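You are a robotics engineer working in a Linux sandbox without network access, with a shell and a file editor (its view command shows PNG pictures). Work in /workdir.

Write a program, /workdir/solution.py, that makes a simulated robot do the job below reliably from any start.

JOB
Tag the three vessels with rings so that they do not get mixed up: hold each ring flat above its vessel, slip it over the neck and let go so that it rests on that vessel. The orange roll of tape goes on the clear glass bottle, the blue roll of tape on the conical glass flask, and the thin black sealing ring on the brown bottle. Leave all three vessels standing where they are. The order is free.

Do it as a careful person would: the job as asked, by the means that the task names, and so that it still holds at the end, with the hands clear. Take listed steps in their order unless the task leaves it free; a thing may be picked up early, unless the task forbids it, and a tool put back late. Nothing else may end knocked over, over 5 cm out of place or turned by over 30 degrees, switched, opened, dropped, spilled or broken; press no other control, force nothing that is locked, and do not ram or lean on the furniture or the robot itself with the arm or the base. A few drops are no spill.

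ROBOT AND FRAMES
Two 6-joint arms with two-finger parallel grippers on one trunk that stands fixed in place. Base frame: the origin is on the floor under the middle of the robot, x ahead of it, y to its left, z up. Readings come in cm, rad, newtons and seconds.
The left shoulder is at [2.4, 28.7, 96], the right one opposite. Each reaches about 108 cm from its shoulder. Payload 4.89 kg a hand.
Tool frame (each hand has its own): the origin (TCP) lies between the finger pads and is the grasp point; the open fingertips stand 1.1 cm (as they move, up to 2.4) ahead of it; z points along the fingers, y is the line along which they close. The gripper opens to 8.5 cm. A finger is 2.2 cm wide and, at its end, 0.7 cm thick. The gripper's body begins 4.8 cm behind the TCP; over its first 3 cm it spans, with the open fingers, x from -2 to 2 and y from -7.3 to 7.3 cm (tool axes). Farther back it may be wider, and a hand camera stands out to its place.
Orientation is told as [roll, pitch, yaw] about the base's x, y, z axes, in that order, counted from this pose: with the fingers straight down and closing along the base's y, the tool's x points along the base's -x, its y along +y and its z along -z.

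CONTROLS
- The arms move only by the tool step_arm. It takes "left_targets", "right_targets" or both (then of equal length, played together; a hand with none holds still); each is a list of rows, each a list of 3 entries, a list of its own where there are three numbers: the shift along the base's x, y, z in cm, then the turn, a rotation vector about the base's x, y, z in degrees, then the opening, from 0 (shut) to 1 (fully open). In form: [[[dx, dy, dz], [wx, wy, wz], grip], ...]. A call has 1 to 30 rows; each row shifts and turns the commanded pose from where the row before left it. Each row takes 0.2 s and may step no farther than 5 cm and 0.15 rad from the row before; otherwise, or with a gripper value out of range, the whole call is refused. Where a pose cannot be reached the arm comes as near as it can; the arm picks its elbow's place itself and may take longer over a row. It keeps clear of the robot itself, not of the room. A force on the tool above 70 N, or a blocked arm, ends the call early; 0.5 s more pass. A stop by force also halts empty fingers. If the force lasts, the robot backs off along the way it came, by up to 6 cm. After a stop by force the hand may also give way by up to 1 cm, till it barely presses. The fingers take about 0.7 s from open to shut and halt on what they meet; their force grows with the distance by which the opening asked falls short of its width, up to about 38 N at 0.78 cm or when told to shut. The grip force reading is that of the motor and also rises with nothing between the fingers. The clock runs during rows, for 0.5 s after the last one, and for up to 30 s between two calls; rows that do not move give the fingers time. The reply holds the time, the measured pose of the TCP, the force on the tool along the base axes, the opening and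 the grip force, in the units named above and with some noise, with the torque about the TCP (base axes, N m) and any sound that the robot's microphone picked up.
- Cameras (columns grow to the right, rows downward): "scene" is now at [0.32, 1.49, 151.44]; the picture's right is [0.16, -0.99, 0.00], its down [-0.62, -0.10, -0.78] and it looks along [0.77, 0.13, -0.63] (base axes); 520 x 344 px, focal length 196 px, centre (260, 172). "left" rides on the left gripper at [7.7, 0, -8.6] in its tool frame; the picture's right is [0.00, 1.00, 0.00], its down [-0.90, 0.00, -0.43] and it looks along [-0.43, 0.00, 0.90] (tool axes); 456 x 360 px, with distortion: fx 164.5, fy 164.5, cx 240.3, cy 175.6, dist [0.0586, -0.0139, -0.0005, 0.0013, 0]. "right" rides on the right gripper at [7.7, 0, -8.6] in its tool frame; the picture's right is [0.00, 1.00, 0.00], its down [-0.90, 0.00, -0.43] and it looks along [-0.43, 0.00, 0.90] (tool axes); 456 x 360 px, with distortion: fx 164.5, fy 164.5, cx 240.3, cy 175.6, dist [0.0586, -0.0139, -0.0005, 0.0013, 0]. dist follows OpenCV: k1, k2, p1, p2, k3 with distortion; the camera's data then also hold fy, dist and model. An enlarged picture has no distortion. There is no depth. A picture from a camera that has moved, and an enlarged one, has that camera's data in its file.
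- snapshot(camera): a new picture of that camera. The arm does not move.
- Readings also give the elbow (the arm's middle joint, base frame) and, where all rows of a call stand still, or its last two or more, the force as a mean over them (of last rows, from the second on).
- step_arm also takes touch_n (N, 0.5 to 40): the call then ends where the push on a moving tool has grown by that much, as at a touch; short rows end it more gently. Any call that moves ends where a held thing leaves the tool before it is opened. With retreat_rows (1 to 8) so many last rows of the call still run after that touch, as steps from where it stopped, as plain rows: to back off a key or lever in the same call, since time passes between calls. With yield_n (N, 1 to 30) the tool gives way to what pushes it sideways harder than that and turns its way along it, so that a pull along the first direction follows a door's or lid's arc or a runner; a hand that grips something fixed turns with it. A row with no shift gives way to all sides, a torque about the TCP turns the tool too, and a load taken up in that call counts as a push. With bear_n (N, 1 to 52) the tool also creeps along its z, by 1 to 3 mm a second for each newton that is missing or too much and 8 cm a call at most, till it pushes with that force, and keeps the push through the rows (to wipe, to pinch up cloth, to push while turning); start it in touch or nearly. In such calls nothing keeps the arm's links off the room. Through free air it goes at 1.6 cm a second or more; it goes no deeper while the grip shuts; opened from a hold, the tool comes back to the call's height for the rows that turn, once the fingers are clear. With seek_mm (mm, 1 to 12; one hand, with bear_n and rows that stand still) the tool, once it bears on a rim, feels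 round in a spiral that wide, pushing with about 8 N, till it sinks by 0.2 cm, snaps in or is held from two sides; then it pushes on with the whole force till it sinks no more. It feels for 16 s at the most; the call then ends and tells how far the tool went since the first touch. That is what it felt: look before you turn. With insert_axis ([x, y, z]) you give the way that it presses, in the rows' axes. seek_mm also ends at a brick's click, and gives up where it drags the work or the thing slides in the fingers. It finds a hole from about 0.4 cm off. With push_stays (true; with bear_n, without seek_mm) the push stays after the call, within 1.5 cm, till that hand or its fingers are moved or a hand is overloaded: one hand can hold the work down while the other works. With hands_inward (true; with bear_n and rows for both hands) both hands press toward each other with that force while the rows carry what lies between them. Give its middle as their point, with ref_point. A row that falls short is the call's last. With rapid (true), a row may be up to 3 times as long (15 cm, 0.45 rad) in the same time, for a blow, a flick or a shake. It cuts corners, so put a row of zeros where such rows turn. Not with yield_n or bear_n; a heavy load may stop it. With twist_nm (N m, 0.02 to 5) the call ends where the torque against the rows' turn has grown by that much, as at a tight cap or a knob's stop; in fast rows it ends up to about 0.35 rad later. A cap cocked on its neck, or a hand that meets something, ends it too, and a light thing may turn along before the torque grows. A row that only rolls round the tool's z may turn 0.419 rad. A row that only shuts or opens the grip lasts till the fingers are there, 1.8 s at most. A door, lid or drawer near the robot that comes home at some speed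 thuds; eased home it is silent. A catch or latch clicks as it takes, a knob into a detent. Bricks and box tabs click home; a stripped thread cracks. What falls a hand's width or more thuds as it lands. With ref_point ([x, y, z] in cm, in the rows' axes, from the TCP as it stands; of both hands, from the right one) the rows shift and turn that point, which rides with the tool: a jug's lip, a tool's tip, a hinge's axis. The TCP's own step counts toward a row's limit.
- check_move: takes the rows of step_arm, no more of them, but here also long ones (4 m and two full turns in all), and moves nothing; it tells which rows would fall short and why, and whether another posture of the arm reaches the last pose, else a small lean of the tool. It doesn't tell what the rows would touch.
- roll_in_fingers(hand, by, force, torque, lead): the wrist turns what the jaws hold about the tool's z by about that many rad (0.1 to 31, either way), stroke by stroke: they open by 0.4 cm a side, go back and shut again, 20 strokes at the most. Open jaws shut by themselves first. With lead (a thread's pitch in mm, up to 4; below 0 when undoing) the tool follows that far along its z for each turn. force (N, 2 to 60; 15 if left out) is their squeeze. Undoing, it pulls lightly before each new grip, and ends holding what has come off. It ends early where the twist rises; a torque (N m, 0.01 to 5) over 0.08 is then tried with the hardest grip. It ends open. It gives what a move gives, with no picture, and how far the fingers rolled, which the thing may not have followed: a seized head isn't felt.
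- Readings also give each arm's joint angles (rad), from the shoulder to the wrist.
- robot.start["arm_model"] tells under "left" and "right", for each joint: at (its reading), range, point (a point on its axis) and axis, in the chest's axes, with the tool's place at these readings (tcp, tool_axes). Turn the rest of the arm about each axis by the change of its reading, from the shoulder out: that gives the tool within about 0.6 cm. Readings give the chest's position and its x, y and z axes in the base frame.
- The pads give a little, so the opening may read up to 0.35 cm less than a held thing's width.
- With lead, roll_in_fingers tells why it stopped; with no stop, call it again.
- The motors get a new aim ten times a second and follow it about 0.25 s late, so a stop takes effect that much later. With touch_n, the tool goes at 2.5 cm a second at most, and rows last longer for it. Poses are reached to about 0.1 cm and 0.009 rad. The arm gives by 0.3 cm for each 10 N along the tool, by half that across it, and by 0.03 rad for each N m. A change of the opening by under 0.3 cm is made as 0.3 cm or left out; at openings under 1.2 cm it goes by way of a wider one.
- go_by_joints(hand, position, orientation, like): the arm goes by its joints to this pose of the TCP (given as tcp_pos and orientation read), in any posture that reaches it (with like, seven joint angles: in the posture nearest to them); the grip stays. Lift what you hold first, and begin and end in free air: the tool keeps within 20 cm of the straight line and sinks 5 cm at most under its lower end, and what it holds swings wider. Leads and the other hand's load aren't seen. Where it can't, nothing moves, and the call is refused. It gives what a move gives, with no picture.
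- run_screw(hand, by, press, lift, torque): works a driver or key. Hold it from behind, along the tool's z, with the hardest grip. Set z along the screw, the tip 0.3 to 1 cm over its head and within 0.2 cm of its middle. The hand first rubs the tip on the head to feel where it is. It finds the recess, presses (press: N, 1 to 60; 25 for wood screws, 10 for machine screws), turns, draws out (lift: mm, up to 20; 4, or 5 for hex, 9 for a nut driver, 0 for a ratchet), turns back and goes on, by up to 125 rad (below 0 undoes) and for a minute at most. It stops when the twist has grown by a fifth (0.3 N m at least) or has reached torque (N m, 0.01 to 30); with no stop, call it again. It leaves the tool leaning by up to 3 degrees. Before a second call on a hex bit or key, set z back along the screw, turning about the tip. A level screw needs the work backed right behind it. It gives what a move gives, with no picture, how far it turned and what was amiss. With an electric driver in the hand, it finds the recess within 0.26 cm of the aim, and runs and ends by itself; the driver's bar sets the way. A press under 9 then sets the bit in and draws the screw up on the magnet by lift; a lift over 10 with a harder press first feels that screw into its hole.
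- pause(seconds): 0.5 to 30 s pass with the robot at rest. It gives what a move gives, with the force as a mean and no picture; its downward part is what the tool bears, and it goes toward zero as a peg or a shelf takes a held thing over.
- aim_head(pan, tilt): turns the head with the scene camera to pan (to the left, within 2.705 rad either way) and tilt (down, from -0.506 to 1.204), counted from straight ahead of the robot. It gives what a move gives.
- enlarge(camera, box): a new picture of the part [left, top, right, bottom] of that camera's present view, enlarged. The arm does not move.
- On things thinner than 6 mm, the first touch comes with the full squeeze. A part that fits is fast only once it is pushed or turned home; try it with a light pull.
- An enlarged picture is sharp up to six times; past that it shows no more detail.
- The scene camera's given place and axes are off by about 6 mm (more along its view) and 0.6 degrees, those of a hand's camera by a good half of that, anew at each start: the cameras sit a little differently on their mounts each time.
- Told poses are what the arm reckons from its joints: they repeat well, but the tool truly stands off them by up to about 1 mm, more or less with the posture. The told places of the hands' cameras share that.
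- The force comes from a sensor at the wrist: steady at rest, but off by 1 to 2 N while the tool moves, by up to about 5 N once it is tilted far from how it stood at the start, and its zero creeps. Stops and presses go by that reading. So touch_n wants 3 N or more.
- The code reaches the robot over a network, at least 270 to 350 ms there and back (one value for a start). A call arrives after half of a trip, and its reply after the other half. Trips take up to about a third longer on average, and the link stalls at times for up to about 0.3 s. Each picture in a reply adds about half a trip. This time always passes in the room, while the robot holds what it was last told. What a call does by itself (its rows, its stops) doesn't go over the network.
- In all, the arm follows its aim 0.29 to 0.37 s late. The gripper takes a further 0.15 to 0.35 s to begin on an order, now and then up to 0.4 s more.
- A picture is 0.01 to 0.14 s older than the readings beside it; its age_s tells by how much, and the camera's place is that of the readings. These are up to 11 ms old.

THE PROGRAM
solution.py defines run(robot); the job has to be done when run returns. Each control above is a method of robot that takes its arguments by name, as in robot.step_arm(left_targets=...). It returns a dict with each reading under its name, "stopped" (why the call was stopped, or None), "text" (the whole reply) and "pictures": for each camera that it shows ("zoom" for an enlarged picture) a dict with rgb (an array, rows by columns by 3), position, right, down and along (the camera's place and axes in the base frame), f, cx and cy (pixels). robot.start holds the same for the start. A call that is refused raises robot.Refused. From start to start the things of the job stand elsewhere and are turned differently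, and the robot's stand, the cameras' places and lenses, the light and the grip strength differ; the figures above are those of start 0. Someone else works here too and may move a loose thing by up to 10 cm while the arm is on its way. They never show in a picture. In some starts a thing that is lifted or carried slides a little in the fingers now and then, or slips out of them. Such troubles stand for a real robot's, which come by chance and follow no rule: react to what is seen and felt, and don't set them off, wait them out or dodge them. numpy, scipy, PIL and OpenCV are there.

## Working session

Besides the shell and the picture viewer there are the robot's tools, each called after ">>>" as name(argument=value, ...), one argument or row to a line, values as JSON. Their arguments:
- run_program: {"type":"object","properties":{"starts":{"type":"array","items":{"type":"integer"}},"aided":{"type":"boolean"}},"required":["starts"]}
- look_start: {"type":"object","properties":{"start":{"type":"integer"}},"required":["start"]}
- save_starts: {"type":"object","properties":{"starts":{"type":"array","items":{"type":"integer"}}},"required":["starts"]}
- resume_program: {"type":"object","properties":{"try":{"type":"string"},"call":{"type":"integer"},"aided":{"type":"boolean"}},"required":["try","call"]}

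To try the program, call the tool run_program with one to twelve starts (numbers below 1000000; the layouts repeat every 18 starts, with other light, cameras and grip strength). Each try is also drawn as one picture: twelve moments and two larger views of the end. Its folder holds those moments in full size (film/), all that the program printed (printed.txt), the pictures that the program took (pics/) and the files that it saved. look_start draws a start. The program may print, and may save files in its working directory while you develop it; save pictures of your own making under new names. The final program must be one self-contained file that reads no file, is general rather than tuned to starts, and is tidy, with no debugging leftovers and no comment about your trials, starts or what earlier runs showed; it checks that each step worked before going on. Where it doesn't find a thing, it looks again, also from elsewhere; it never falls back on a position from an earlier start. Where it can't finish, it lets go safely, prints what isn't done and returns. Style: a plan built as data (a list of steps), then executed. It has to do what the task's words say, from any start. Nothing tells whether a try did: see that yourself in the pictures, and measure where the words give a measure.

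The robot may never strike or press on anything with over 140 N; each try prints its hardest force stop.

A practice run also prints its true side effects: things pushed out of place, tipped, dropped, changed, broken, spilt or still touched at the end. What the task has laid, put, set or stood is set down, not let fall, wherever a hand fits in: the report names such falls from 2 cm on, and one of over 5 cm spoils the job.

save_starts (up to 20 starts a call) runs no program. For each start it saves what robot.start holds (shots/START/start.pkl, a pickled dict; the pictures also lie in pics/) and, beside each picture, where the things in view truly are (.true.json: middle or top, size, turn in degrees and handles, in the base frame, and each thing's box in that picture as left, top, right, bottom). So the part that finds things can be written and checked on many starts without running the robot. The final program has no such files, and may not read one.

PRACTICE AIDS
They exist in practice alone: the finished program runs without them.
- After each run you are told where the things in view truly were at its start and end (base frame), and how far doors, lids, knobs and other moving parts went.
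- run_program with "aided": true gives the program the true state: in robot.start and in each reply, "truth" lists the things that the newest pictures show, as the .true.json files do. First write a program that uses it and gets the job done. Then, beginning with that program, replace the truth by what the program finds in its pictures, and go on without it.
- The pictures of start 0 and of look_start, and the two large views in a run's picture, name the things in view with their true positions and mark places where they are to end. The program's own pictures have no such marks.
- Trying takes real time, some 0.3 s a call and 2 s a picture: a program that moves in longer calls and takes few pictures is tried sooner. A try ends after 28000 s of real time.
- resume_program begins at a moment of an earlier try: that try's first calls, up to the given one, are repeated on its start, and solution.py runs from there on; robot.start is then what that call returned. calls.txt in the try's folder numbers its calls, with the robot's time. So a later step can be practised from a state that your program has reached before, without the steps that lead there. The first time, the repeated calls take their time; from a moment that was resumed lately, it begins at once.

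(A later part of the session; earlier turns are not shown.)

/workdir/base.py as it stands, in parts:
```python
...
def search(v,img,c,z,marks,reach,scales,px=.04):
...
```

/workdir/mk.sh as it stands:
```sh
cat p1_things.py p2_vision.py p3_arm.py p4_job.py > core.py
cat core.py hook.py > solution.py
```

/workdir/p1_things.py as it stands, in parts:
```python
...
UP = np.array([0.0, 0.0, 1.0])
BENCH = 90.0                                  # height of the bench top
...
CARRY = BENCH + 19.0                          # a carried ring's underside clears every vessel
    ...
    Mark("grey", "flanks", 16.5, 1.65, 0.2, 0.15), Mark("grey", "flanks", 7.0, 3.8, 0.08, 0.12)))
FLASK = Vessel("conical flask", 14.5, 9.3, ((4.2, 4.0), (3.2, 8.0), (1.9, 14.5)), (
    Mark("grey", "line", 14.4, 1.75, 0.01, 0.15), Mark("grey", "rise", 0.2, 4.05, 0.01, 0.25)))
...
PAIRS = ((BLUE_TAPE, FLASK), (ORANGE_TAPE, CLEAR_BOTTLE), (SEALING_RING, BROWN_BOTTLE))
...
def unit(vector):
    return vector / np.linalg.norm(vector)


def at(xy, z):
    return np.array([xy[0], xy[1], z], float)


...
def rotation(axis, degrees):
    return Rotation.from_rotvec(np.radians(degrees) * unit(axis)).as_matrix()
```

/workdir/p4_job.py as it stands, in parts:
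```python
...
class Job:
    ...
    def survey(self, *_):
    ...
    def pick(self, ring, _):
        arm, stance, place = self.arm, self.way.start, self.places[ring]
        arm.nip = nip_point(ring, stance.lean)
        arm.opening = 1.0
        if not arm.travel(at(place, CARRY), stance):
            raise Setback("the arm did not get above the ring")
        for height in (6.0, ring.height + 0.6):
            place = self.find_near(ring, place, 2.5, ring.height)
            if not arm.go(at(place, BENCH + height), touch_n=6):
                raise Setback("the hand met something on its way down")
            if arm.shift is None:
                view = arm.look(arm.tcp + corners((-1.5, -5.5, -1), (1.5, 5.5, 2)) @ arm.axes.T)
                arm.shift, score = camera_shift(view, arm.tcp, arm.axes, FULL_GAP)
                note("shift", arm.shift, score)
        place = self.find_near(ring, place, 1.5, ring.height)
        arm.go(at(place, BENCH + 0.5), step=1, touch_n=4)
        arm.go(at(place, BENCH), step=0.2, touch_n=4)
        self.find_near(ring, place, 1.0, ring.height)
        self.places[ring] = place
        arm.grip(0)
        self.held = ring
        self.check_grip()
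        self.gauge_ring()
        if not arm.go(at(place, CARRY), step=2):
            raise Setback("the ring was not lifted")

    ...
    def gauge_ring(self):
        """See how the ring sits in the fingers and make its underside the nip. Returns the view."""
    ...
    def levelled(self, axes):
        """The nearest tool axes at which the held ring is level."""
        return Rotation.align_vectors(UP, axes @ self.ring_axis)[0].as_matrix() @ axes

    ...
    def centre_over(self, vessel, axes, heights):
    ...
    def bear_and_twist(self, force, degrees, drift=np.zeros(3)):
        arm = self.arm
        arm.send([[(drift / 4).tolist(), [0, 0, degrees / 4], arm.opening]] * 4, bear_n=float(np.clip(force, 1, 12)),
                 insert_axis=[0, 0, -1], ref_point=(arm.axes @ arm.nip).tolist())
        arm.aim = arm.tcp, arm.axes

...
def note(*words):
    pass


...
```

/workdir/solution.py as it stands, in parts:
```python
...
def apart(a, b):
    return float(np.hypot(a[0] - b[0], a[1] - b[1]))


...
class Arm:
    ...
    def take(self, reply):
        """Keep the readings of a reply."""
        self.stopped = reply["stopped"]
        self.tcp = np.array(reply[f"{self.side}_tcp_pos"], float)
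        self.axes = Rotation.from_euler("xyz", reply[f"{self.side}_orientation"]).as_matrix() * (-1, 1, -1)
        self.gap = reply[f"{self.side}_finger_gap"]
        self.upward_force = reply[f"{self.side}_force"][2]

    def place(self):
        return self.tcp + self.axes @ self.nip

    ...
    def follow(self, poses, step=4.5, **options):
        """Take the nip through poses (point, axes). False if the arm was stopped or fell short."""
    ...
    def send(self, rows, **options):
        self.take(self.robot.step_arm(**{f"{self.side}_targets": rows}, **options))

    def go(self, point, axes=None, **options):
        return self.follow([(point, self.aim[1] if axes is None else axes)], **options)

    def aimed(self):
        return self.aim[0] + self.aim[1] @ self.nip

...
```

View /workdir/runs/016_start19/film.png

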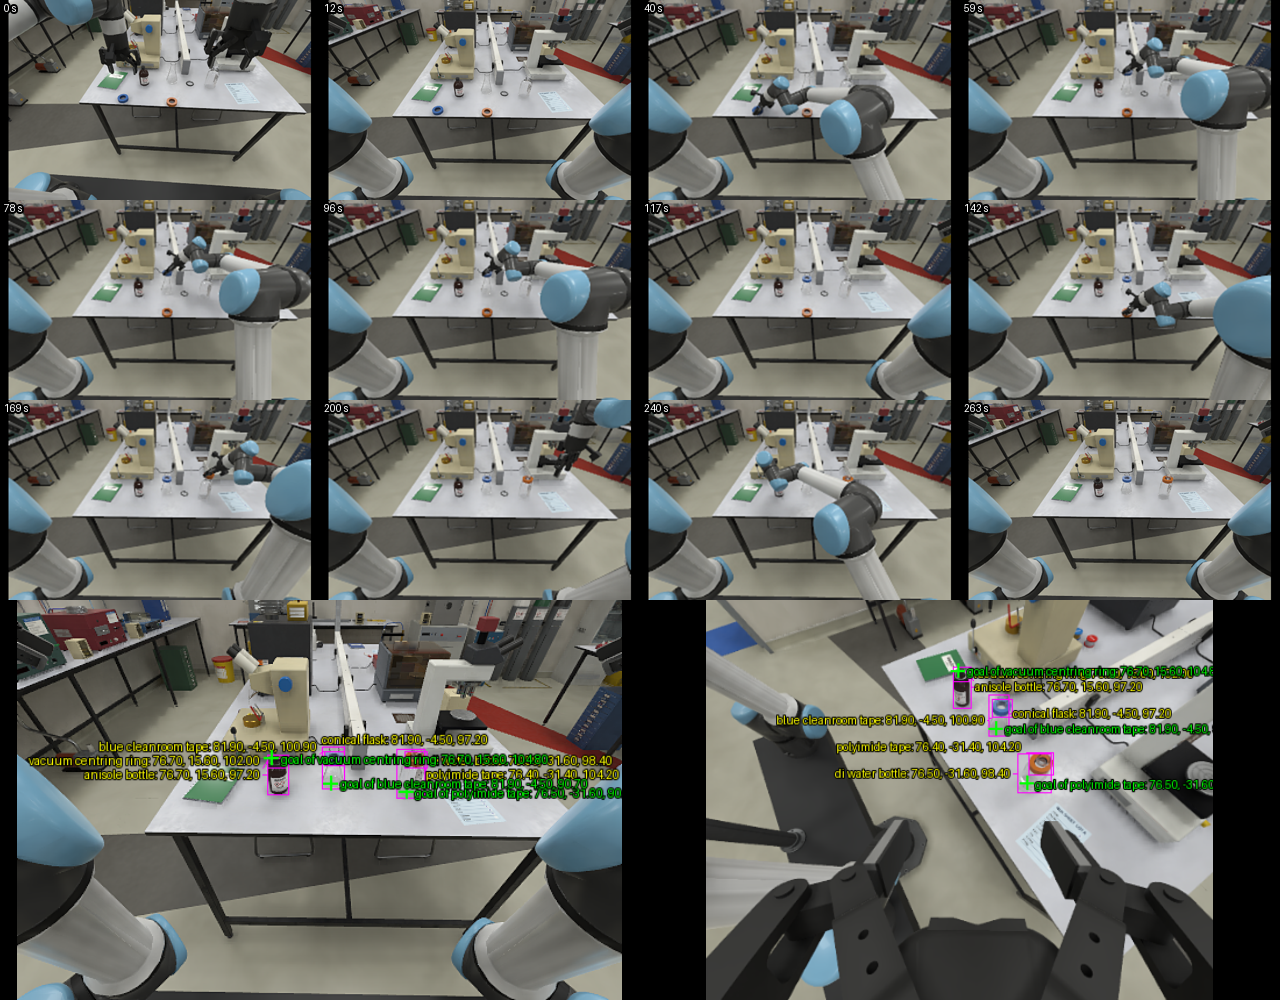

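```bash
cd /workdir; ls runs | tail -3; wc -l p?_*.py hook.py; sh mk.sh; python3 -c "import core; print('ok')"
```

```text
014_start35
015_start19
016_start19
   69 p1_things.py
  217 p2_vision.py
  169 p3_arm.py
  260 p4_job.py
   38 hook.py
  753 total
ok
```

```bash
cd /workdir; sed -i 's/"conical flask", 14.5, 9.3/"conical flask", 14.5, 9.9/' p1_things.py; sed -i '/^        self.gauge_ring()\n        if not arm.go(at(place, CARRY), step=2)/d' p4_job.py; python3 - <<'EOF'
s=open('/workdir/p4_job.py').read()
s=s.replace('''        self.gauge_ring()
        if not arm.go(at(place, CARRY), step=2):''','''        if not arm.go(at(place, CARRY), step=2):''')
open('/workdir/p4_job.py','w').write(s)
EOF
cat > e_thread.py <<'EOF'

def rel():
    T=_state["truth"]; return (T["blu"][3]-T["fla"][3]+7)%15-7
def trial(job,vessel,axes,var,sense):
    arm=job.arm; rim=BENCH+vessel.height
    job.centre_over(vessel,axes,(0.8,)); axes=job.levelled(axes)
    arm.take(job.robot.pause(seconds=0.5)); bias=arm.upward_force
    side,big,small,mode=var
    low=unit(at(axes[:,1],0))*(1 if side=='y' else -1) if side in 'yY' else unit(at(axes[:,2],0))
    hinge=np.cross(UP,low); c=at(job.top,rim); r0=rel(); tr=[]
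    hook=1.85*np.sin(np.radians(big)); z0=hook-.17
    A=rotation(hinge,big)@axes; B=rotation(hinge,small)@axes
    ok=arm.follow([(c+.22*low+.6*UP,A),(c+.22*low+z0*UP,A),(c-.15*low+z0*UP,A)],step=.15,touch_n=4)
    tr.append(ok)
    z1=1.85*np.sin(np.radians(small))-.17
    arm.follow([(c-.15*low+max(z1,0)*UP,B)],step=.15)
    if mode=='twist':
        for _ in range(3):
            job.bear_and_twist(bias+2.5,5*sense,-.03*low); tr.append((arm.place()[2]-rim,rel()))
            if arm.place()[2]<rim-.25: break
    if mode=='peck':
        for k in range(6):
            Bk=rotation(UP,2.5*k*sense)@B
            arm.follow([(c-.15*low+(z0)*UP,rotation(UP,2.5*k*sense)@A),(c-.15*low+max(z1,0.03)*UP,Bk),(c-.15*low-.4*UP,Bk)],step=.12,touch_n=3); tr.append((arm.place()[2]-rim,rel()))
            if arm.place()[2]<rim-.25: break
    arm.go(arm.aimed(),job.levelled(arm.aim[1]))
    arm.go(at(arm.aimed(),rim-1.0),step=.15,touch_n=5)
    d=arm.place()[2]-rim
    note("TRIAL",var,sense,"rel",r0,"PASS" if d<-.8 else "fail",d,tr,_state["truth"]["fla"],_state["truth"]["blu"][4])
    job.top=arm.place()[:2]
    arm.go(at(arm.aimed(),rim+.8),step=.2)
    if d<-.3: arm.take(job.robot.pause(seconds=1))
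VARS=[('y',8,4,'twist'),('h',8,4,'twist'),('y',8,4,'peck'),('Y',8,2.5,'twist'),('Y',8,2.5,'peck')]
def _run(robot):
    job=Job(robot); job.survey(); ring,vessel=PAIRS[0]
    for a in(Job.choose,Job.pick,Job.carry): a(job,ring,vessel)
    sq=job.arm.aim[1]; job.centre_over(vessel,sq,(2.,))
    for i in range(6):
        for j,var in enumerate(VARS):
            sense=(-1)**(i+j)
            try: trial(job,vessel,rotation(UP,-sense*(7+(i*5+j*3)%8-4))@sq,var,sense)
            except Setback as e: note("SETBACK",e); return
EOF
sh mk.sh; cat e_thread.py >> solution.py
```

```text
(no output)
```

>>> run_program(
  starts=[19,21],
  aided=true,
)

```text
start 19: the program ran to its end; ended at 667 s after 378 calls; force stops 0; side effects: tape n27 is still touched; picture: runs/017_start19/film.png
truly, at the start (base frame, cm): polyimide tape middle [58.1, -4.3, 90.9], turned -164.0 degrees; di water bottle middle [76.5, -31.6, 98.4], turned -18.0 degrees; blue cleanroom tape middle [59.4, 27.2, 90.9], turned 132.0 degrees; conical flask middle [82.0, -4.5, 97.2], turned -155.0 degrees; vacuum centring ring middle [78.5, -17.8, 90.3], turned -163.0 degrees; anisole bottle middle [76.7, 15.6, 97.2], turned -63.0 degrees
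truly, at the end (base frame, cm): polyimide tape middle [58.1, -4.3, 90.9], turned -164.0 degrees; di water bottle middle [76.5, -31.6, 98.4], turned -18.0 degrees; blue cleanroom tape middle [81.0, -2.2, 106.1], turned 115.0 degrees; conical flask middle [81.0, -2.3, 97.2], turned -127.0 degrees; vacuum centring ring middle [78.5, -17.8, 90.3], turned -163.0 degrees; anisole bottle middle [76.7, 15.6, 97.2], turned -63.0 degrees; wire bonder plug middle [110.0, -11.8, 97.5], turned 180.0 degrees; wire bonder cord middle [110.0, -3.1, 91.7]; wire bonder bond lever middle [94.2, 34.0, 101.1], turned to -0.0 degrees (shut 0.0, open 50.0); wire bonder middle [114.4, 23.9, 110.2], turned 180.0 degrees; wire bonder clamp middle [111.5, 27.7, 104.1], turned to 0.0 degrees (shut 0.0, open 60.0); bonder logbook cover middle [79.6, 39.6, 91.0], turned to -0.0 degrees (shut 0.0, open 175.0)
truly, parts that move: bonder logbook cover turns from 0 (shut) to 175 (open) degrees: -0 at the start, -0 to -0 on the way, -0 at the end; wire bonder bond lever turns from 0 (shut) to 50 (open) degrees: -0 at the start, -0 to -0 on the way, -0 at the end; wire bonder clamp turns from 0 (shut) to 60 (open) degrees: 0 at the start, 0 to 0 on the way, 0 at the end

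start 21: the program ran to its end; ended at 721 s after 390 calls; force stops 0; side effects: tape n27 is still touched; picture: runs/017_start21/film.png
truly, at the start (base frame, cm): polyimide tape middle [62.9, 10.2, 90.9], turned 108.0 degrees; di water bottle middle [73.8, -12.2, 98.4], turned -58.0 degrees; blue cleanroom tape middle [62.9, 20.3, 90.9], turned -174.0 degrees; conical flask middle [75.5, 1.7, 97.2], turned -117.0 degrees; vacuum centring ring middle [69.2, -31.7, 90.3], turned -104.0 degrees; anisole bottle middle [72.5, 23.9, 97.2], turned 104.0 degrees
truly, at the end (base frame, cm): polyimide tape middle [62.9, 10.2, 90.9], turned 108.0 degrees; di water bottle middle [73.8, -12.2, 98.4], turned -58.0 degrees; blue cleanroom tape middle [73.3, 2.5, 106.4], turned 124.0 degrees; conical flask middle [73.3, 2.4, 97.2], turned -100.0 degrees; vacuum centring ring middle [69.2, -31.7, 90.3], turned -104.0 degrees; anisole bottle middle [72.5, 23.9, 97.2], turned 104.0 degrees; wire bonder bond lever middle [94.2, 34.0, 101.1], turned to -0.0 degrees (shut 0.0, open 50.0); wire bonder plug middle [110.0, -11.8, 97.5], turned 180.0 degrees; wire bonder cord middle [110.0, -3.1, 91.7]
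truly, parts that move: bonder logbook cover turns from 0 (shut) to 175 (open) degrees: -0 at the start, -0 to -0 on the way, -0 at the end; wire bonder bond lever turns from 0 (shut) to 50 (open) degrees: -0 at the start, -0 to -0 on the way, -0 at the end; wire bonder clamp turns from 0 (shut) to 60 (open) degrees: 0 at the start, 0 to 0 on the way, 0 at the end
```

```bash
cd /workdir; for d in $(ls -d runs/* | tail -2); do echo $d; grep -h "TRIAL\|SETBACK\|way\|shift" $d/log.txt | cut -c10-200 | sort -s -k2,5; done
```

```text
runs/017_start19
TRIAL (Y 8 2.50 peck) 1 rel 3.00 PASS -1.01 (True (0.02 4.00) (-0.03 6.00) (-0.01 -6.00) (-0.01 -4.00) (0.08 -1.00) (-0.01 1.00)) (81.90 -4.20 97.30 -145.00 0) 1
TRIAL (Y 8 2.50 peck) -1 rel 0.00 PASS -1.03 (True (-0.42 0.00)) (81.50 -3.90 97.30 -145.00 0) 1
TRIAL (Y 8 2.50 peck) 1 rel 1.00 PASS -1.09 (True (-0.01 3.00) (0.04 6.00) (0.04 -7.00) (0.03 -5.00) (-0.45 -3.00)) (81.60 -3.70 97.30 -145.00 0) 1
TRIAL (Y 8 2.50 peck) -1 rel -3.00 fail -0.00 (True (-0.02 -3.00) (0.02 -6.00) (0.02 7.00) (0.00 4.00) (0.01 2.00) (-0.04 -1.00)) (81.30 -2.70 97.30 -139.00 0) 0
TRIAL (Y 8 2.50 peck) 1 rel 2.00 fail 0.03 (True (0.00 2.00) (0.08 6.00) (0.03 -7.00) (0.03 -4.00) (-0.01 -2.00) (-0.05 -1.00)) (81.30 -2.40 97.20 -138.00 0) 0
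TRIAL (Y 8 2.50 peck) -1 rel 1.00 PASS -1.10 (True (-0.46 2.00)) (81.00 -2.20 97.30 -127.00 0) 1
TRIAL (Y 8 2.50 twist) -1 rel -2.00 PASS -1.04 (True (-0.01 -7.00) (-0.01 5.00) (-0.12 0.00)) (81.80 -4.20 97.30 -145.00 0) 1
TRIAL (Y 8 2.50 twist) 1 rel 2.00 PASS -1.04 (True (0.03 7.00) (0.07 -3.00) (0.04 2.00)) (81.60 -4.00 97.30 -145.00 0) 1
TRIAL (Y 8 2.50 twist) -1 rel 2.00 fail 0.00 (True (0.02 -4.00) (0.02 6.00) (0.02 1.00)) (81.50 -3.70 97.20 -144.00 0) 1
TRIAL (Y 8 2.50 twist) 1 rel -2.00 fail -0.21 (True (-0.11 2.00) (-0.21 3.00) (-0.23 4.00)) (81.50 -3.10 97.30 -139.00 1) 0
TRIAL (Y 8 2.50 twist) -1 rel -5.00 PASS -1.00 (True (0.01 -7.00) (0.01 3.00) (-0.29 -2.00)) (81.10 -2.40 97.30 -138.00 0) 0
TRIAL (Y 8 2.50 twist) 1 rel 5.00 PASS -1.08 (True (-0.04 -5.00) (-0.13 -1.00) (-0.34 3.00)) (80.90 -2.30 97.30 -126.00 0) 1
TRIAL (h 8 4 twist) -1 rel 1.00 PASS -1.07 (True (-0.04 -3.00) (-0.06 6.00) (-0.06 2.00)) (81.80 -4.30 97.20 -145.00 0) 1
TRIAL (h 8 4 twist) 1 rel -3.00 PASS -1.04 (True (-0.16 1.00) (-0.40 3.00)) (81.60 -4.10 97.30 -145.00 0) 1
TRIAL (h 8 4 twist) -1 rel 5.00 PASS -0.95 (True (-0.28 0.00)) (81.40 -4.00 97.30 -145.00 0) 1
TRIAL (h 8 4 twist) 1 rel 0.00 fail -0.27 (True (-0.30 4.00)) (81.30 -3.50 97.30 -151.00 1) 0
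TRIAL (h 8 4 twist) -1 rel -5.00 PASS -1.01 (True (0.01 5.00) (-0.04 0.00) (-0.34 -3.00)) (81.00 -2.50 97.30 -135.00 0) 1
TRIAL (h 8 4 twist) 1 rel 0.00 PASS -0.98 (True (-0.20 3.00) (-0.23 4.00) (-0.25 3.00)) (80.80 -2.40 97.30 -128.00 0) 0
TRIAL (y 8 4 peck) 1 rel 1.00 PASS -1.03 (True (-0.44 1.00)) (81.70 -4.20 97.30 -144.00 0) 0
TRIAL (y 8 4 peck) -1 rel 2.00 fail -0.03 (False (-0.14 2.00) (0.10 0.00) (-0.08 -3.00) (0.05 -5.00) (-0.08 7.00) (-0.08 5.00)) (81.40 -3.90 97.30 -145.00 0) 1
TRIAL (y 8 4 peck) 1 rel -7.00 PASS -1.00 (True (0.01 -7.00) (0.02 -5.00) (-0.42 -3.00)) (81.30 -3.70 97.30 -145.00 0) 0
TRIAL (y 8 4 peck) -1 rel -5.00 PASS -0.89 (True (0.06 -6.00) (0.03 6.00) (-0.29 2.00)) (81.40 -3.10 97.30 -149.00 0) 1
TRIAL (y 8 4 peck) 1 rel -2.00 PASS -1.03 (True (-0.46 -3.00)) (80.90 -2.40 97.30 -135.00 0) 0
TRIAL (y 8 4 peck) -1 rel 5.00 PASS -0.98 (True (0.01 4.00) (-0.40 3.00)) (80.70 -2.30 97.30 -128.00 1) 1
TRIAL (y 8 4 twist) 1 rel 3.00 PASS -0.98 (True (-0.17 3.00) (-0.26 4.00)) (81.90 -4.30 97.30 -145.00 0) 0
TRIAL (y 8 4 twist) -1 rel 4.00 PASS -0.95 (True (-0.18 -1.00) (-0.43 -3.00)) (81.70 -4.00 97.30 -149.00 0) 1
TRIAL (y 8 4 twist) 1 rel 6.00 fail 0.07 (True (0.09 -4.00) (0.10 1.00) (-0.02 6.00)) (81.40 -3.90 97.30 -146.00 1) 0
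TRIAL (y 8 4 twist) -1 rel 6.00 PASS -1.03 (True (-0.06 5.00) (-0.05 4.00) (-0.14 -1.00)) (81.30 -3.50 97.20 -153.00 0) 1
TRIAL (y 8 4 twist) 1 rel -1.00 PASS -1.05 (True (-0.23 3.00) (-0.35 3.00)) (81.10 -2.30 97.30 -133.00 0) 0
TRIAL (y 8 4 twist) -1 rel -6.00 PASS -1.08 (True (0.03 5.00) (0.02 1.00) (-0.18 -4.00)) (81.00 -2.30 97.30 -141.00 1) 1
way 2.75 right (45.00 40.00) (45.00 40.00)
shift [-0.32 -0.20 0.12] 0.66
runs/017_start21
TRIAL (Y 8 2.50 peck) 1 rel 1.00 PASS -1.01 (True (-0.11 1.00) (-0.43 3.00)) (75.40 1.90 97.30 -119.00 0) 0
TRIAL (Y 8 2.50 peck) -1 rel -4.00 PASS -0.98 (True (-0.06 -4.00) (-0.07 -5.00) (-0.09 6.00) (-0.07 3.00) (-0.07 1.00) (-0.37 -2.00)) (74.60 2.20 97.20 -118.00 0) 0
TRIAL (Y 8 2.50 peck) 1 rel -5.00 fail -0.16 (True (-0.08 -5.00) (-0.23 -3.00) (-0.18 0.00) (-0.13 2.00) (-0.17 5.00) (-0.09 7.00)) (74.70 2.50 97.20 -115.00 0) 0
TRIAL (Y 8 2.50 peck) -1 rel -3.00 fail -0.14 (True (-0.06 -3.00) (-0.21 -6.00) (-0.19 7.00) (-0.20 4.00) (-0.17 2.00) (-0.14 -1.00)) (74.10 3.00 97.20 -117.00 0) 0
TRIAL (Y 8 2.50 peck) 1 rel 0.00 PASS -0.99 (True (-0.08 1.00) (-0.14 3.00) (-0.08 5.00) (-0.15 -7.00) (-0.07 -4.00) (-0.09 -2.00)) (74.50 2.60 97.20 -100.00 0) 0
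TRIAL (Y 8 2.50 peck) -1 rel -4.00 fail -0.14 (True (-0.15 -4.00) (-0.10 -6.00) (-0.16 7.00) (-0.16 4.00) (-0.14 2.00) (-0.22 -1.00)) (73.30 2.40 97.20 -100.00 0) 0
TRIAL (Y 8 2.50 twist) -1 rel -5.00 fail -0.16 (True (-0.18 5.00) (-0.17 0.00) (-0.15 -3.00)) (75.40 1.90 97.20 -119.00 0) 0
TRIAL (Y 8 2.50 twist) 1 rel 0.00 fail -0.18 (True (-0.13 5.00) (-0.11 -6.00) (-0.12 -2.00)) (74.60 2.20 97.20 -118.00 0) 0
TRIAL (Y 8 2.50 twist) -1 rel -5.00 fail -0.19 (True (-0.14 5.00) (-0.13 0.00) (-0.12 -4.00)) (74.70 2.50 97.20 -116.00 0) 0
TRIAL (Y 8 2.50 twist) 1 rel 2.00 fail -0.16 (True (-0.09 7.00) (-0.09 -3.00) (-0.12 2.00)) (74.10 3.10 97.30 -117.00 0) 0
TRIAL (Y 8 2.50 twist) -1 rel -5.00 fail -0.13 (True (-0.13 5.00) (-0.21 1.00) (-0.21 -4.00)) (74.50 2.60 97.20 -100.00 0) 0
TRIAL (Y 8 2.50 twist) 1 rel 1.00 PASS -0.94 (True (-0.15 5.00) (-0.14 -7.00) (-0.30 -2.00)) (73.30 2.40 97.30 -100.00 0) 0
TRIAL (h 8 4 twist) -1 rel -6.00 fail -0.15 (True (-0.02 4.00) (-0.01 1.00) (0.00 -4.00)) (75.50 1.90 97.20 -116.00 0) 0
TRIAL (h 8 4 twist) 1 rel -7.00 fail -0.14 (True (-0.02 -4.00) (-0.04 0.00) (-0.10 4.00)) (74.90 2.10 97.20 -118.00 0) 0
TRIAL (h 8 4 twist) -1 rel -3.00 fail -0.13 (True (-0.01 7.00) (0.02 2.00) (0.02 -3.00)) (74.70 2.50 97.20 -115.00 0) 0
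TRIAL (h 8 4 twist) 1 rel -1.00 fail -0.15 (True (0.00 3.00) (-0.01 -6.00) (-0.01 -1.00)) (74.40 2.90 97.20 -115.00 0) 0
TRIAL (h 8 4 twist) -1 rel 0.00 fail -0.15 (True (-0.03 -5.00) (-0.04 5.00) (-0.02 0.00)) (74.50 2.40 97.20 -101.00 0) 0
TRIAL (h 8 4 twist) 1 rel -3.00 fail -0.13 (True (-0.15 4.00) (-0.14 -6.00) (-0.15 -1.00)) (73.40 2.50 97.20 -102.00 0) 0
TRIAL (y 8 4 peck) 1 rel -4.00 PASS -0.98 (True (-0.12 -4.00) (-0.45 -1.00)) (75.40 2.10 97.30 -116.00 0) 0
TRIAL (y 8 4 peck) -1 rel -2.00 fail -0.15 (True (-0.01 -2.00) (-0.01 -5.00) (-0.02 -6.00) (-0.01 6.00) (-0.03 5.00) (-0.02 2.00)) (74.70 2.30 97.20 -120.00 0) 0
TRIAL (y 8 4 peck) 1 rel 1.00 fail -0.18 (True (-0.00 1.00) (0.01 3.00) (0.01 6.00) (-0.00 -7.00) (0.11 -5.00) (0.10 -1.00)) (74.70 2.50 97.20 -115.00 0) 0
TRIAL (y 8 4 peck) -1 rel -3.00 fail -0.14 (True (0.04 -3.00) (-0.02 -5.00) (-0.01 -7.00) (-0.02 5.00) (-0.01 3.00) (-0.06 1.00)) (74.10 3.20 97.20 -117.00 0) 0
TRIAL (y 8 4 peck) 1 rel 0.00 PASS -1.02 (True (-0.02 -1.00) (-0.39 1.00)) (74.50 2.70 97.30 -99.00 1) 0
TRIAL (y 8 4 peck) -1 rel 0.00 fail -0.14 (True (-0.05 1.00) (-0.00 -1.00) (0.01 -3.00) (-0.01 -6.00) (-0.02 6.00) (-0.00 4.00)) (73.30 2.70 97.20 -103.00 0) 0
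TRIAL (y 8 4 twist) 1 rel 3.00 fail -0.17 (True (0.05 -6.00) (0.04 -3.00) (0.04 1.00)) (75.60 2.00 97.20 -114.00 0) 0
TRIAL (y 8 4 twist) -1 rel 1.00 fail -0.15 (True (0.01 -4.00) (0.03 6.00) (0.05 2.00)) (75.20 2.00 97.20 -122.00 0) 0
TRIAL (y 8 4 twist) 1 rel 2.00 fail -0.15 (True (-0.02 6.00) (0.02 -4.00) (0.03 -1.00)) (74.70 2.50 97.20 -115.00 0) 0
TRIAL (y 8 4 twist) -1 rel -1.00 fail -0.15 (True (0.07 -6.00) (-0.02 4.00) (-0.02 -1.00)) (74.50 2.80 97.20 -115.00 0) 1
TRIAL (y 8 4 twist) 1 rel -2.00 fail -0.34 (True (-0.24 3.00) (-0.37 4.00)) (74.10 3.10 97.40 -112.00 2) 1
TRIAL (y 8 4 twist) -1 rel -7.00 fail -0.42 (True (-0.09 3.00) (-0.19 -1.00) (-0.27 -4.00)) (74.40 2.80 97.40 -104.00 2) 0
way 2.31 left (95.00 40.00) (45.00 40.00)
shift [-0.12 -0.48 0.44] 0.65
```

```bash
cd /workdir; cat > e_thread.py <<'EOF'

def rel():
    T=_state["truth"]; return int((T["blu"][3]-T["fla"][3]+7)%15-7)
def bear(arm,force,turn,drift):
    arm.send([[(drift/4).tolist(),(turn/4).tolist(),arm.opening]]*4,bear_n=float(np.clip(force,1,12)),insert_axis=[0,0,-1],ref_point=(arm.axes@arm.nip).tolist()); arm.aim=arm.tcp,arm.axes
def trial(job,vessel,axes,var,sense,side):
    arm=job.arm; rim=job.rim
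    job.centre_over(vessel,axes,(0.8,)); axes=job.levelled(axes)
    arm.take(job.robot.pause(seconds=0.5)); bias=arm.upward_force
    big,small,mode=var
    low=unit(at(axes[:,1],0))*side
    hinge=np.cross(UP,low); c=at(job.top,rim); r0=rel(); tr=[]; f0=_state["truth"]["fla"]
    z0=.12
    A=rotation(hinge,big)@axes; B=rotation(hinge,small)@axes
    ok=arm.follow([(c+.25*low+.7*UP,A),(c+.25*low+z0*UP,A),(c-.15*low+z0*UP,A),(c-.15*low-.1*UP,B)],step=.15,touch_n=3)
    tr.append(arm.place()[2]-rim)
    if mode=='twist':
        for _ in range(4):
            bear(arm,bias+2.5,4*sense*UP,-.05*low); tr.append((arm.place()[2]-rim,rel()))
            if arm.place()[2]<rim-.22: break
    if mode=='roll':
        for k in range(4):
            bear(arm,bias+2.5,4*sense*UP-1.2*hinge,-.05*low); tr.append((arm.place()[2]-rim,rel()))
            if arm.place()[2]<rim-.3: break
    if mode=='peck':
        for k in range(7):
            Z=rotation(UP,2.3*k*sense)
            arm.follow([(c-.15*low+(z0)*UP,Z@A),(c-.15*low+.05*UP,Z@B),(c-.15*low-.4*UP,Z@B)],step=.12,touch_n=3); tr.append((arm.place()[2]-rim,rel()))
            if arm.place()[2]<rim-.22: break
    back=rotation(UP,-2*sense*(mode!='peck'))
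    arm.go(at(c,arm.aimed()[2]),job.levelled(back@arm.aim[1]))
    arm.go(at(arm.aimed(),rim-1.0),step=.15,touch_n=5)
    d=arm.place()[2]-rim; w=0
    while -.8<d<-.15 and w<2:
        bear(arm,bias+4,3*sense*(-1)**w*UP,0*UP); arm.go(at(arm.aimed(),rim-1.0),step=.15,touch_n=5); d=arm.place()[2]-rim; w+=1
    f1=_state["truth"]["fla"]
    note("TRIAL",var,"PASS" if d<-.8 else "fail",side,sense,"rel",r0,d,'w',w,tr,'mv',apart(f0,f1),int(f1[3]-f0[3]))
    job.top=arm.place()[:2]
    arm.go(at(arm.aimed(),rim+.8),step=.2)
    if d<-.3: arm.take(job.robot.pause(seconds=1))
VARS=[(10,5,'twist'),(10,8,'twist'),(10,8,'roll'),(10,5,'peck')]
def _run(robot):
    job=Job(robot); job.survey(); ring,vessel=PAIRS[0]
    for a in(Job.choose,Job.pick,Job.carry): a(job,ring,vessel)
    arm=job.arm; sq=arm.aim[1]; job.centre_over(vessel,sq,(2.,.8)); rim=BENCH+vessel.height
    arm.go(at(job.top,rim-.6)+.3*unit(at(sq[:,1],0)),job.levelled(sq),step=.12,touch_n=3); job.rim=arm.place()[2]; note("RIM",job.rim-rim); arm.go(at(job.top,rim+.8))
    for i in range(6):
        for j,var in enumerate(VARS):
            sense=(-1)**(i+j)
            try: trial(job,vessel,rotation(UP,-sense*(7+(i*5+j*3)%8-4))@sq,var,sense,(-1)**(i//2))
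            except Setback as e: note("SETBACK",e); return
EOF
sh mk.sh; cat e_thread.py >> solution.py; cat > tally.py <<'EOF'
import sys,re,collections
C=collections.defaultdict(list)
for d in sys.argv[1:]:
    for l in open(d+'/log.txt'):
        if 'TRIAL' in l: C[re.search(r'TRIAL (\(.*?\))',l)[1]].append((d[-2:],'PASS' in l))
        elif re.search('RIM|SETBACK|way|shift',l): print(d[-7:],l.strip()[:100])
for k,v in C.items(): print(k,sum(p for _,p in v),len(v),{s:''.join('.P'[p] for t,p in v if t==s) for s,_ in v})
EOF
```

```text
(no output)
```

>>> run_program(
  starts=[21,23,26],
  aided=true,
)

```text
start 21: the program ran to its end; ended at 570 s after 302 calls; force stops 0; side effects: flask was pushed out of place; tape n27 is still touched; picture: runs/018_start21/film.png
truly, at the start (base frame, cm): polyimide tape middle [62.9, 10.2, 90.9], turned 108.0 degrees; di water bottle middle [73.8, -12.2, 98.4], turned -58.0 degrees; blue cleanroom tape middle [62.9, 20.3, 90.9], turned -174.0 degrees; conical flask middle [75.5, 1.7, 97.2], turned -117.0 degrees; vacuum centring ring middle [69.2, -31.7, 90.3], turned -104.0 degrees; anisole bottle middle [72.5, 23.9, 97.2], turned 104.0 degrees
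truly, at the end (base frame, cm): polyimide tape middle [62.9, 10.2, 90.9], turned 108.0 degrees; di water bottle middle [73.8, -12.2, 98.4], turned -58.0 degrees; blue cleanroom tape middle [75.2, 4.9, 106.2], turned 128.0 degrees; conical flask middle [75.2, 4.9, 97.2], turned -82.0 degrees; vacuum centring ring middle [69.2, -31.7, 90.3], turned -104.0 degrees; anisole bottle middle [72.5, 23.9, 97.2], turned 104.0 degrees; wire bonder bond lever middle [94.2, 34.0, 101.1], turned to -0.0 degrees (shut 0.0, open 50.0); wire bonder cord middle [110.0, -3.1, 91.7]; wire bonder plug middle [110.0, -11.8, 97.5], turned 180.0 degrees; wire bonder middle [114.4, 23.9, 110.2], turned 180.0 degrees; wire bonder clamp middle [111.5, 27.7, 104.1], turned to 0.0 degrees (shut 0.0, open 60.0)
truly, parts that move: bonder logbook cover turns from 0 (shut) to 175 (open) degrees: -0 at the start, -0 to -0 on the way, -0 at the end; wire bonder bond lever turns from 0 (shut) to 50 (open) degrees: -0 at the start, -0 to -0 on the way, -0 at the end; wire bonder clamp turns from 0 (shut) to 60 (open) degrees: 0 at the start, 0 to 0 on the way, 0 at the end

start 23: the program crashed; ended at 48 s after 18 calls; force stops 0; side effects: none; picture: runs/018_start23/film.png
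truly, at the start (base frame, cm): polyimide tape middle [64.5, -8.8, 90.9], turned -17.0 degrees; di water bottle middle [80.5, -23.9, 98.4], turned -85.0 degrees; blue cleanroom tape middle [61.6, 2.6, 90.9], turned 106.0 degrees; conical flask middle [81.7, -9.5, 97.2], turned 3.0 degrees; vacuum centring ring middle [59.4, -23.9, 90.3], turned -168.0 degrees; anisole bottle middle [79.7, 7.7, 97.2], turned 50.0 degrees; run sheet of lot A middle [71.0, -47.0, 90.0], its own corners [[59.6, -41.1, 90.0], [61.6, -55.8, 90.0], [82.4, -52.9, 90.1], [80.4, -38.2, 90.0]], 100% lying open
truly, at the end (base frame, cm): polyimide tape middle [64.5, -8.8, 90.9], turned -17.0 degrees; di water bottle middle [80.5, -23.9, 98.4], turned -85.0 degrees; blue cleanroom tape middle [69.2, 4.4, 90.9], turned 107.0 degrees; conical flask middle [81.7, -9.5, 97.2], turned 3.0 degrees; vacuum centring ring middle [59.4, -23.9, 90.3], turned -168.0 degrees; anisole bottle middle [79.7, 7.7, 97.2], turned 50.0 degrees; bonder logbook cover middle [72.9, 36.7, 91.0], turned to -0.0 degrees (shut 0.0, open 175.0); bonder logbook middle [73.0, 37.1, 90.5], turned -100.0 degrees
truly, parts that move: bonder logbook cover turns from 0 (shut) to 175 (open) degrees: -0 at the start, -0 to -0 on the way, -0 at the end
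Traceback (most recent call last):
  File "solution.py", line 751, in run
    try: _run(_Spy(robot))
         ~~~~^^^^^^^^^^^^^
  File "solution.py", line 796, in _run
    for a in(Job.choose,Job.pick,Job.carry): a(job,ring,vessel)
                                             ~^^^^^^^^^^^^^^^^^
  File "solution.py", line 585, in pick
    place = self.find_near(ring, place, 1.5, ring.height)
  File "solution.py", line 568, in find_near
    raise Setback(f"the {thing.name} is no longer where it was")
<run_path>.Setback: the blue tape is no longer where it was

start 26: the program crashed; ended at 39 s after 17 calls; force stops 0; side effects: none; picture: runs/018_start26/film.png
truly, at the start (base frame, cm): polyimide tape middle [58.8, -1.5, 90.9], turned 100.0 degrees; di water bottle middle [75.8, -31.4, 98.4], turned -169.0 degrees; blue cleanroom tape middle [66.5, 24.2, 90.9], turned -175.0 degrees; conical flask middle [72.0, -11.5, 97.2], turned 160.0 degrees; vacuum centring ring middle [61.7, -15.3, 90.3], turned -169.0 degrees; anisole bottle middle [61.4, 12.4, 97.2], turned -106.0 degrees
truly, at the end (base frame, cm): polyimide tape middle [58.8, -1.5, 90.9], turned 100.0 degrees; di water bottle middle [75.8, -31.4, 98.4], turned -169.0 degrees; blue cleanroom tape middle [69.2, 14.9, 90.9], turned -176.0 degrees; conical flask middle [72.0, -11.5, 97.2], turned 160.0 degrees; vacuum centring ring middle [61.7, -15.3, 90.3], turned -169.0 degrees; anisole bottle middle [61.4, 12.4, 97.2], turned -106.0 degrees; bonder logbook cover middle [72.9, 40.7, 91.0], turned to -0.0 degrees (shut 0.0, open 175.0); bonder logbook middle [73.0, 41.1, 90.5], turned -100.0 degrees; wire bonder bond lever middle [94.2, 39.0, 101.1], turned to -0.0 degrees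 (shut 0.0, open 50.0)
truly, parts that move: bonder logbook cover turns from 0 (shut) to 175 (open) degrees: -0 at the start, -0 to -0 on the way, -0 at the end; wire bonder bond lever turns from 0 (shut) to 50 (open) degrees: -0 at the start, -0 to -0 on the way, -0 at the end
Traceback (most recent call last):
  File "solution.py", line 751, in run
    try: _run(_Spy(robot))
         ~~~~^^^^^^^^^^^^^
  File "solution.py", line 796, in _run
    for a in(Job.choose,Job.pick,Job.carry): a(job,ring,vessel)
                                             ~^^^^^^^^^^^^^^^^^
  File "solution.py", line 585, in pick
    place = self.find_near(ring, place, 1.5, ring.height)
  File "solution.py", line 568, in find_near
    raise Setback(f"the {thing.name} is no longer where it was")
<run_path>.Setback: the blue tape is no longer where it was
```

```bash
cd /workdir; python3 tally.py $(ls -d runs/* | tail -3); grep -h "TRIAL.*fail" $(ls -d runs/*/log.txt | tail -3) | cut -c16-200 | sort -s -k1,3 | head -24
```

```text
start21 11.7 N way 2.42 left (95.00 40.00) (45.00 40.00)
start21 39.9 N shift [-0.16 -0.46 0.50] 0.65
start21 65.9 N RIM -0.29
start23 13.4 N way 2.76 right (305.00 40.00) (325.00 40.00)
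start23 44.3 N shift [0.16 -0.08 0.40] 0.70
start26 12.6 N way 2.76 left (315.00 40.00) (325.00 40.00)
start26 34.3 N shift [0.70 -0.14 -0.48] 0.69
(10 5 twist) 4 6 {'21': 'P.PP.P'}
(10 8 twist) 2 6 {'21': '...P.P'}
(10 8 roll) 5 6 {'21': '.PPPPP'}
(10 5 peck) 4 6 {'21': 'PP..PP'}
(10 5 peck) fail -1 -1 rel -2 0.06 w 0 (-0.05 (-0.05 -1) (-0.05 -4) (-0.03 -6) (-0.04 7) (-0.04 4) (-0.05 2) (-0.03 0)) mv 0.10 0
(10 5 peck) fail -1 1 rel 3 0.01 w 0 (-0.20 (-0.08 3) (-0.08 5) (-0.08 7) (-0.07 -6) (-0.10 -3) (-0.01 -1) (0.00 2)) mv 0.00 0
(10 5 twist) fail 1 -1 rel 6 0.06 w 0 (0.12 (0.08 6) (0.07 5) (0.02 2) (-0.11 -2)) mv 0.36 -6
(10 5 twist) fail 1 1 rel -1 0.43 w 0 (0.61 (0.60 3) (0.62 6) (0.62 -5) (0.62 -1)) mv 0.10 1
(10 8 roll) fail 1 1 rel 2 0.03 w 0 (-0.03 (-0.10 3) (-0.12 3) (-0.09 3) (-0.09 3)) mv 0.22 13
(10 8 twist) fail 1 -1 rel -4 0.05 w 0 (0.11 (0.07 -5) (0.08 7) (0.10 4) (0.09 1)) mv 0.41 -6
(10 8 twist) fail 1 1 rel 1 0.03 w 0 (0.11 (-0.03 3) (-0.16 3) (-0.18 3) (-0.21 3)) mv 0.20 12
(10 8 twist) fail -1 -1 rel 0 0.08 w 0 (0.08 (-0.12 -4) (-0.14 7) (-0.14 5) (-0.21 2)) mv 0.14 -1
(10 8 twist) fail 1 -1 rel 0 -0.03 w 0 (-0.14 (-0.21 -2) (-0.22 -2) (-0.24 -3)) mv 0.28 -8
```

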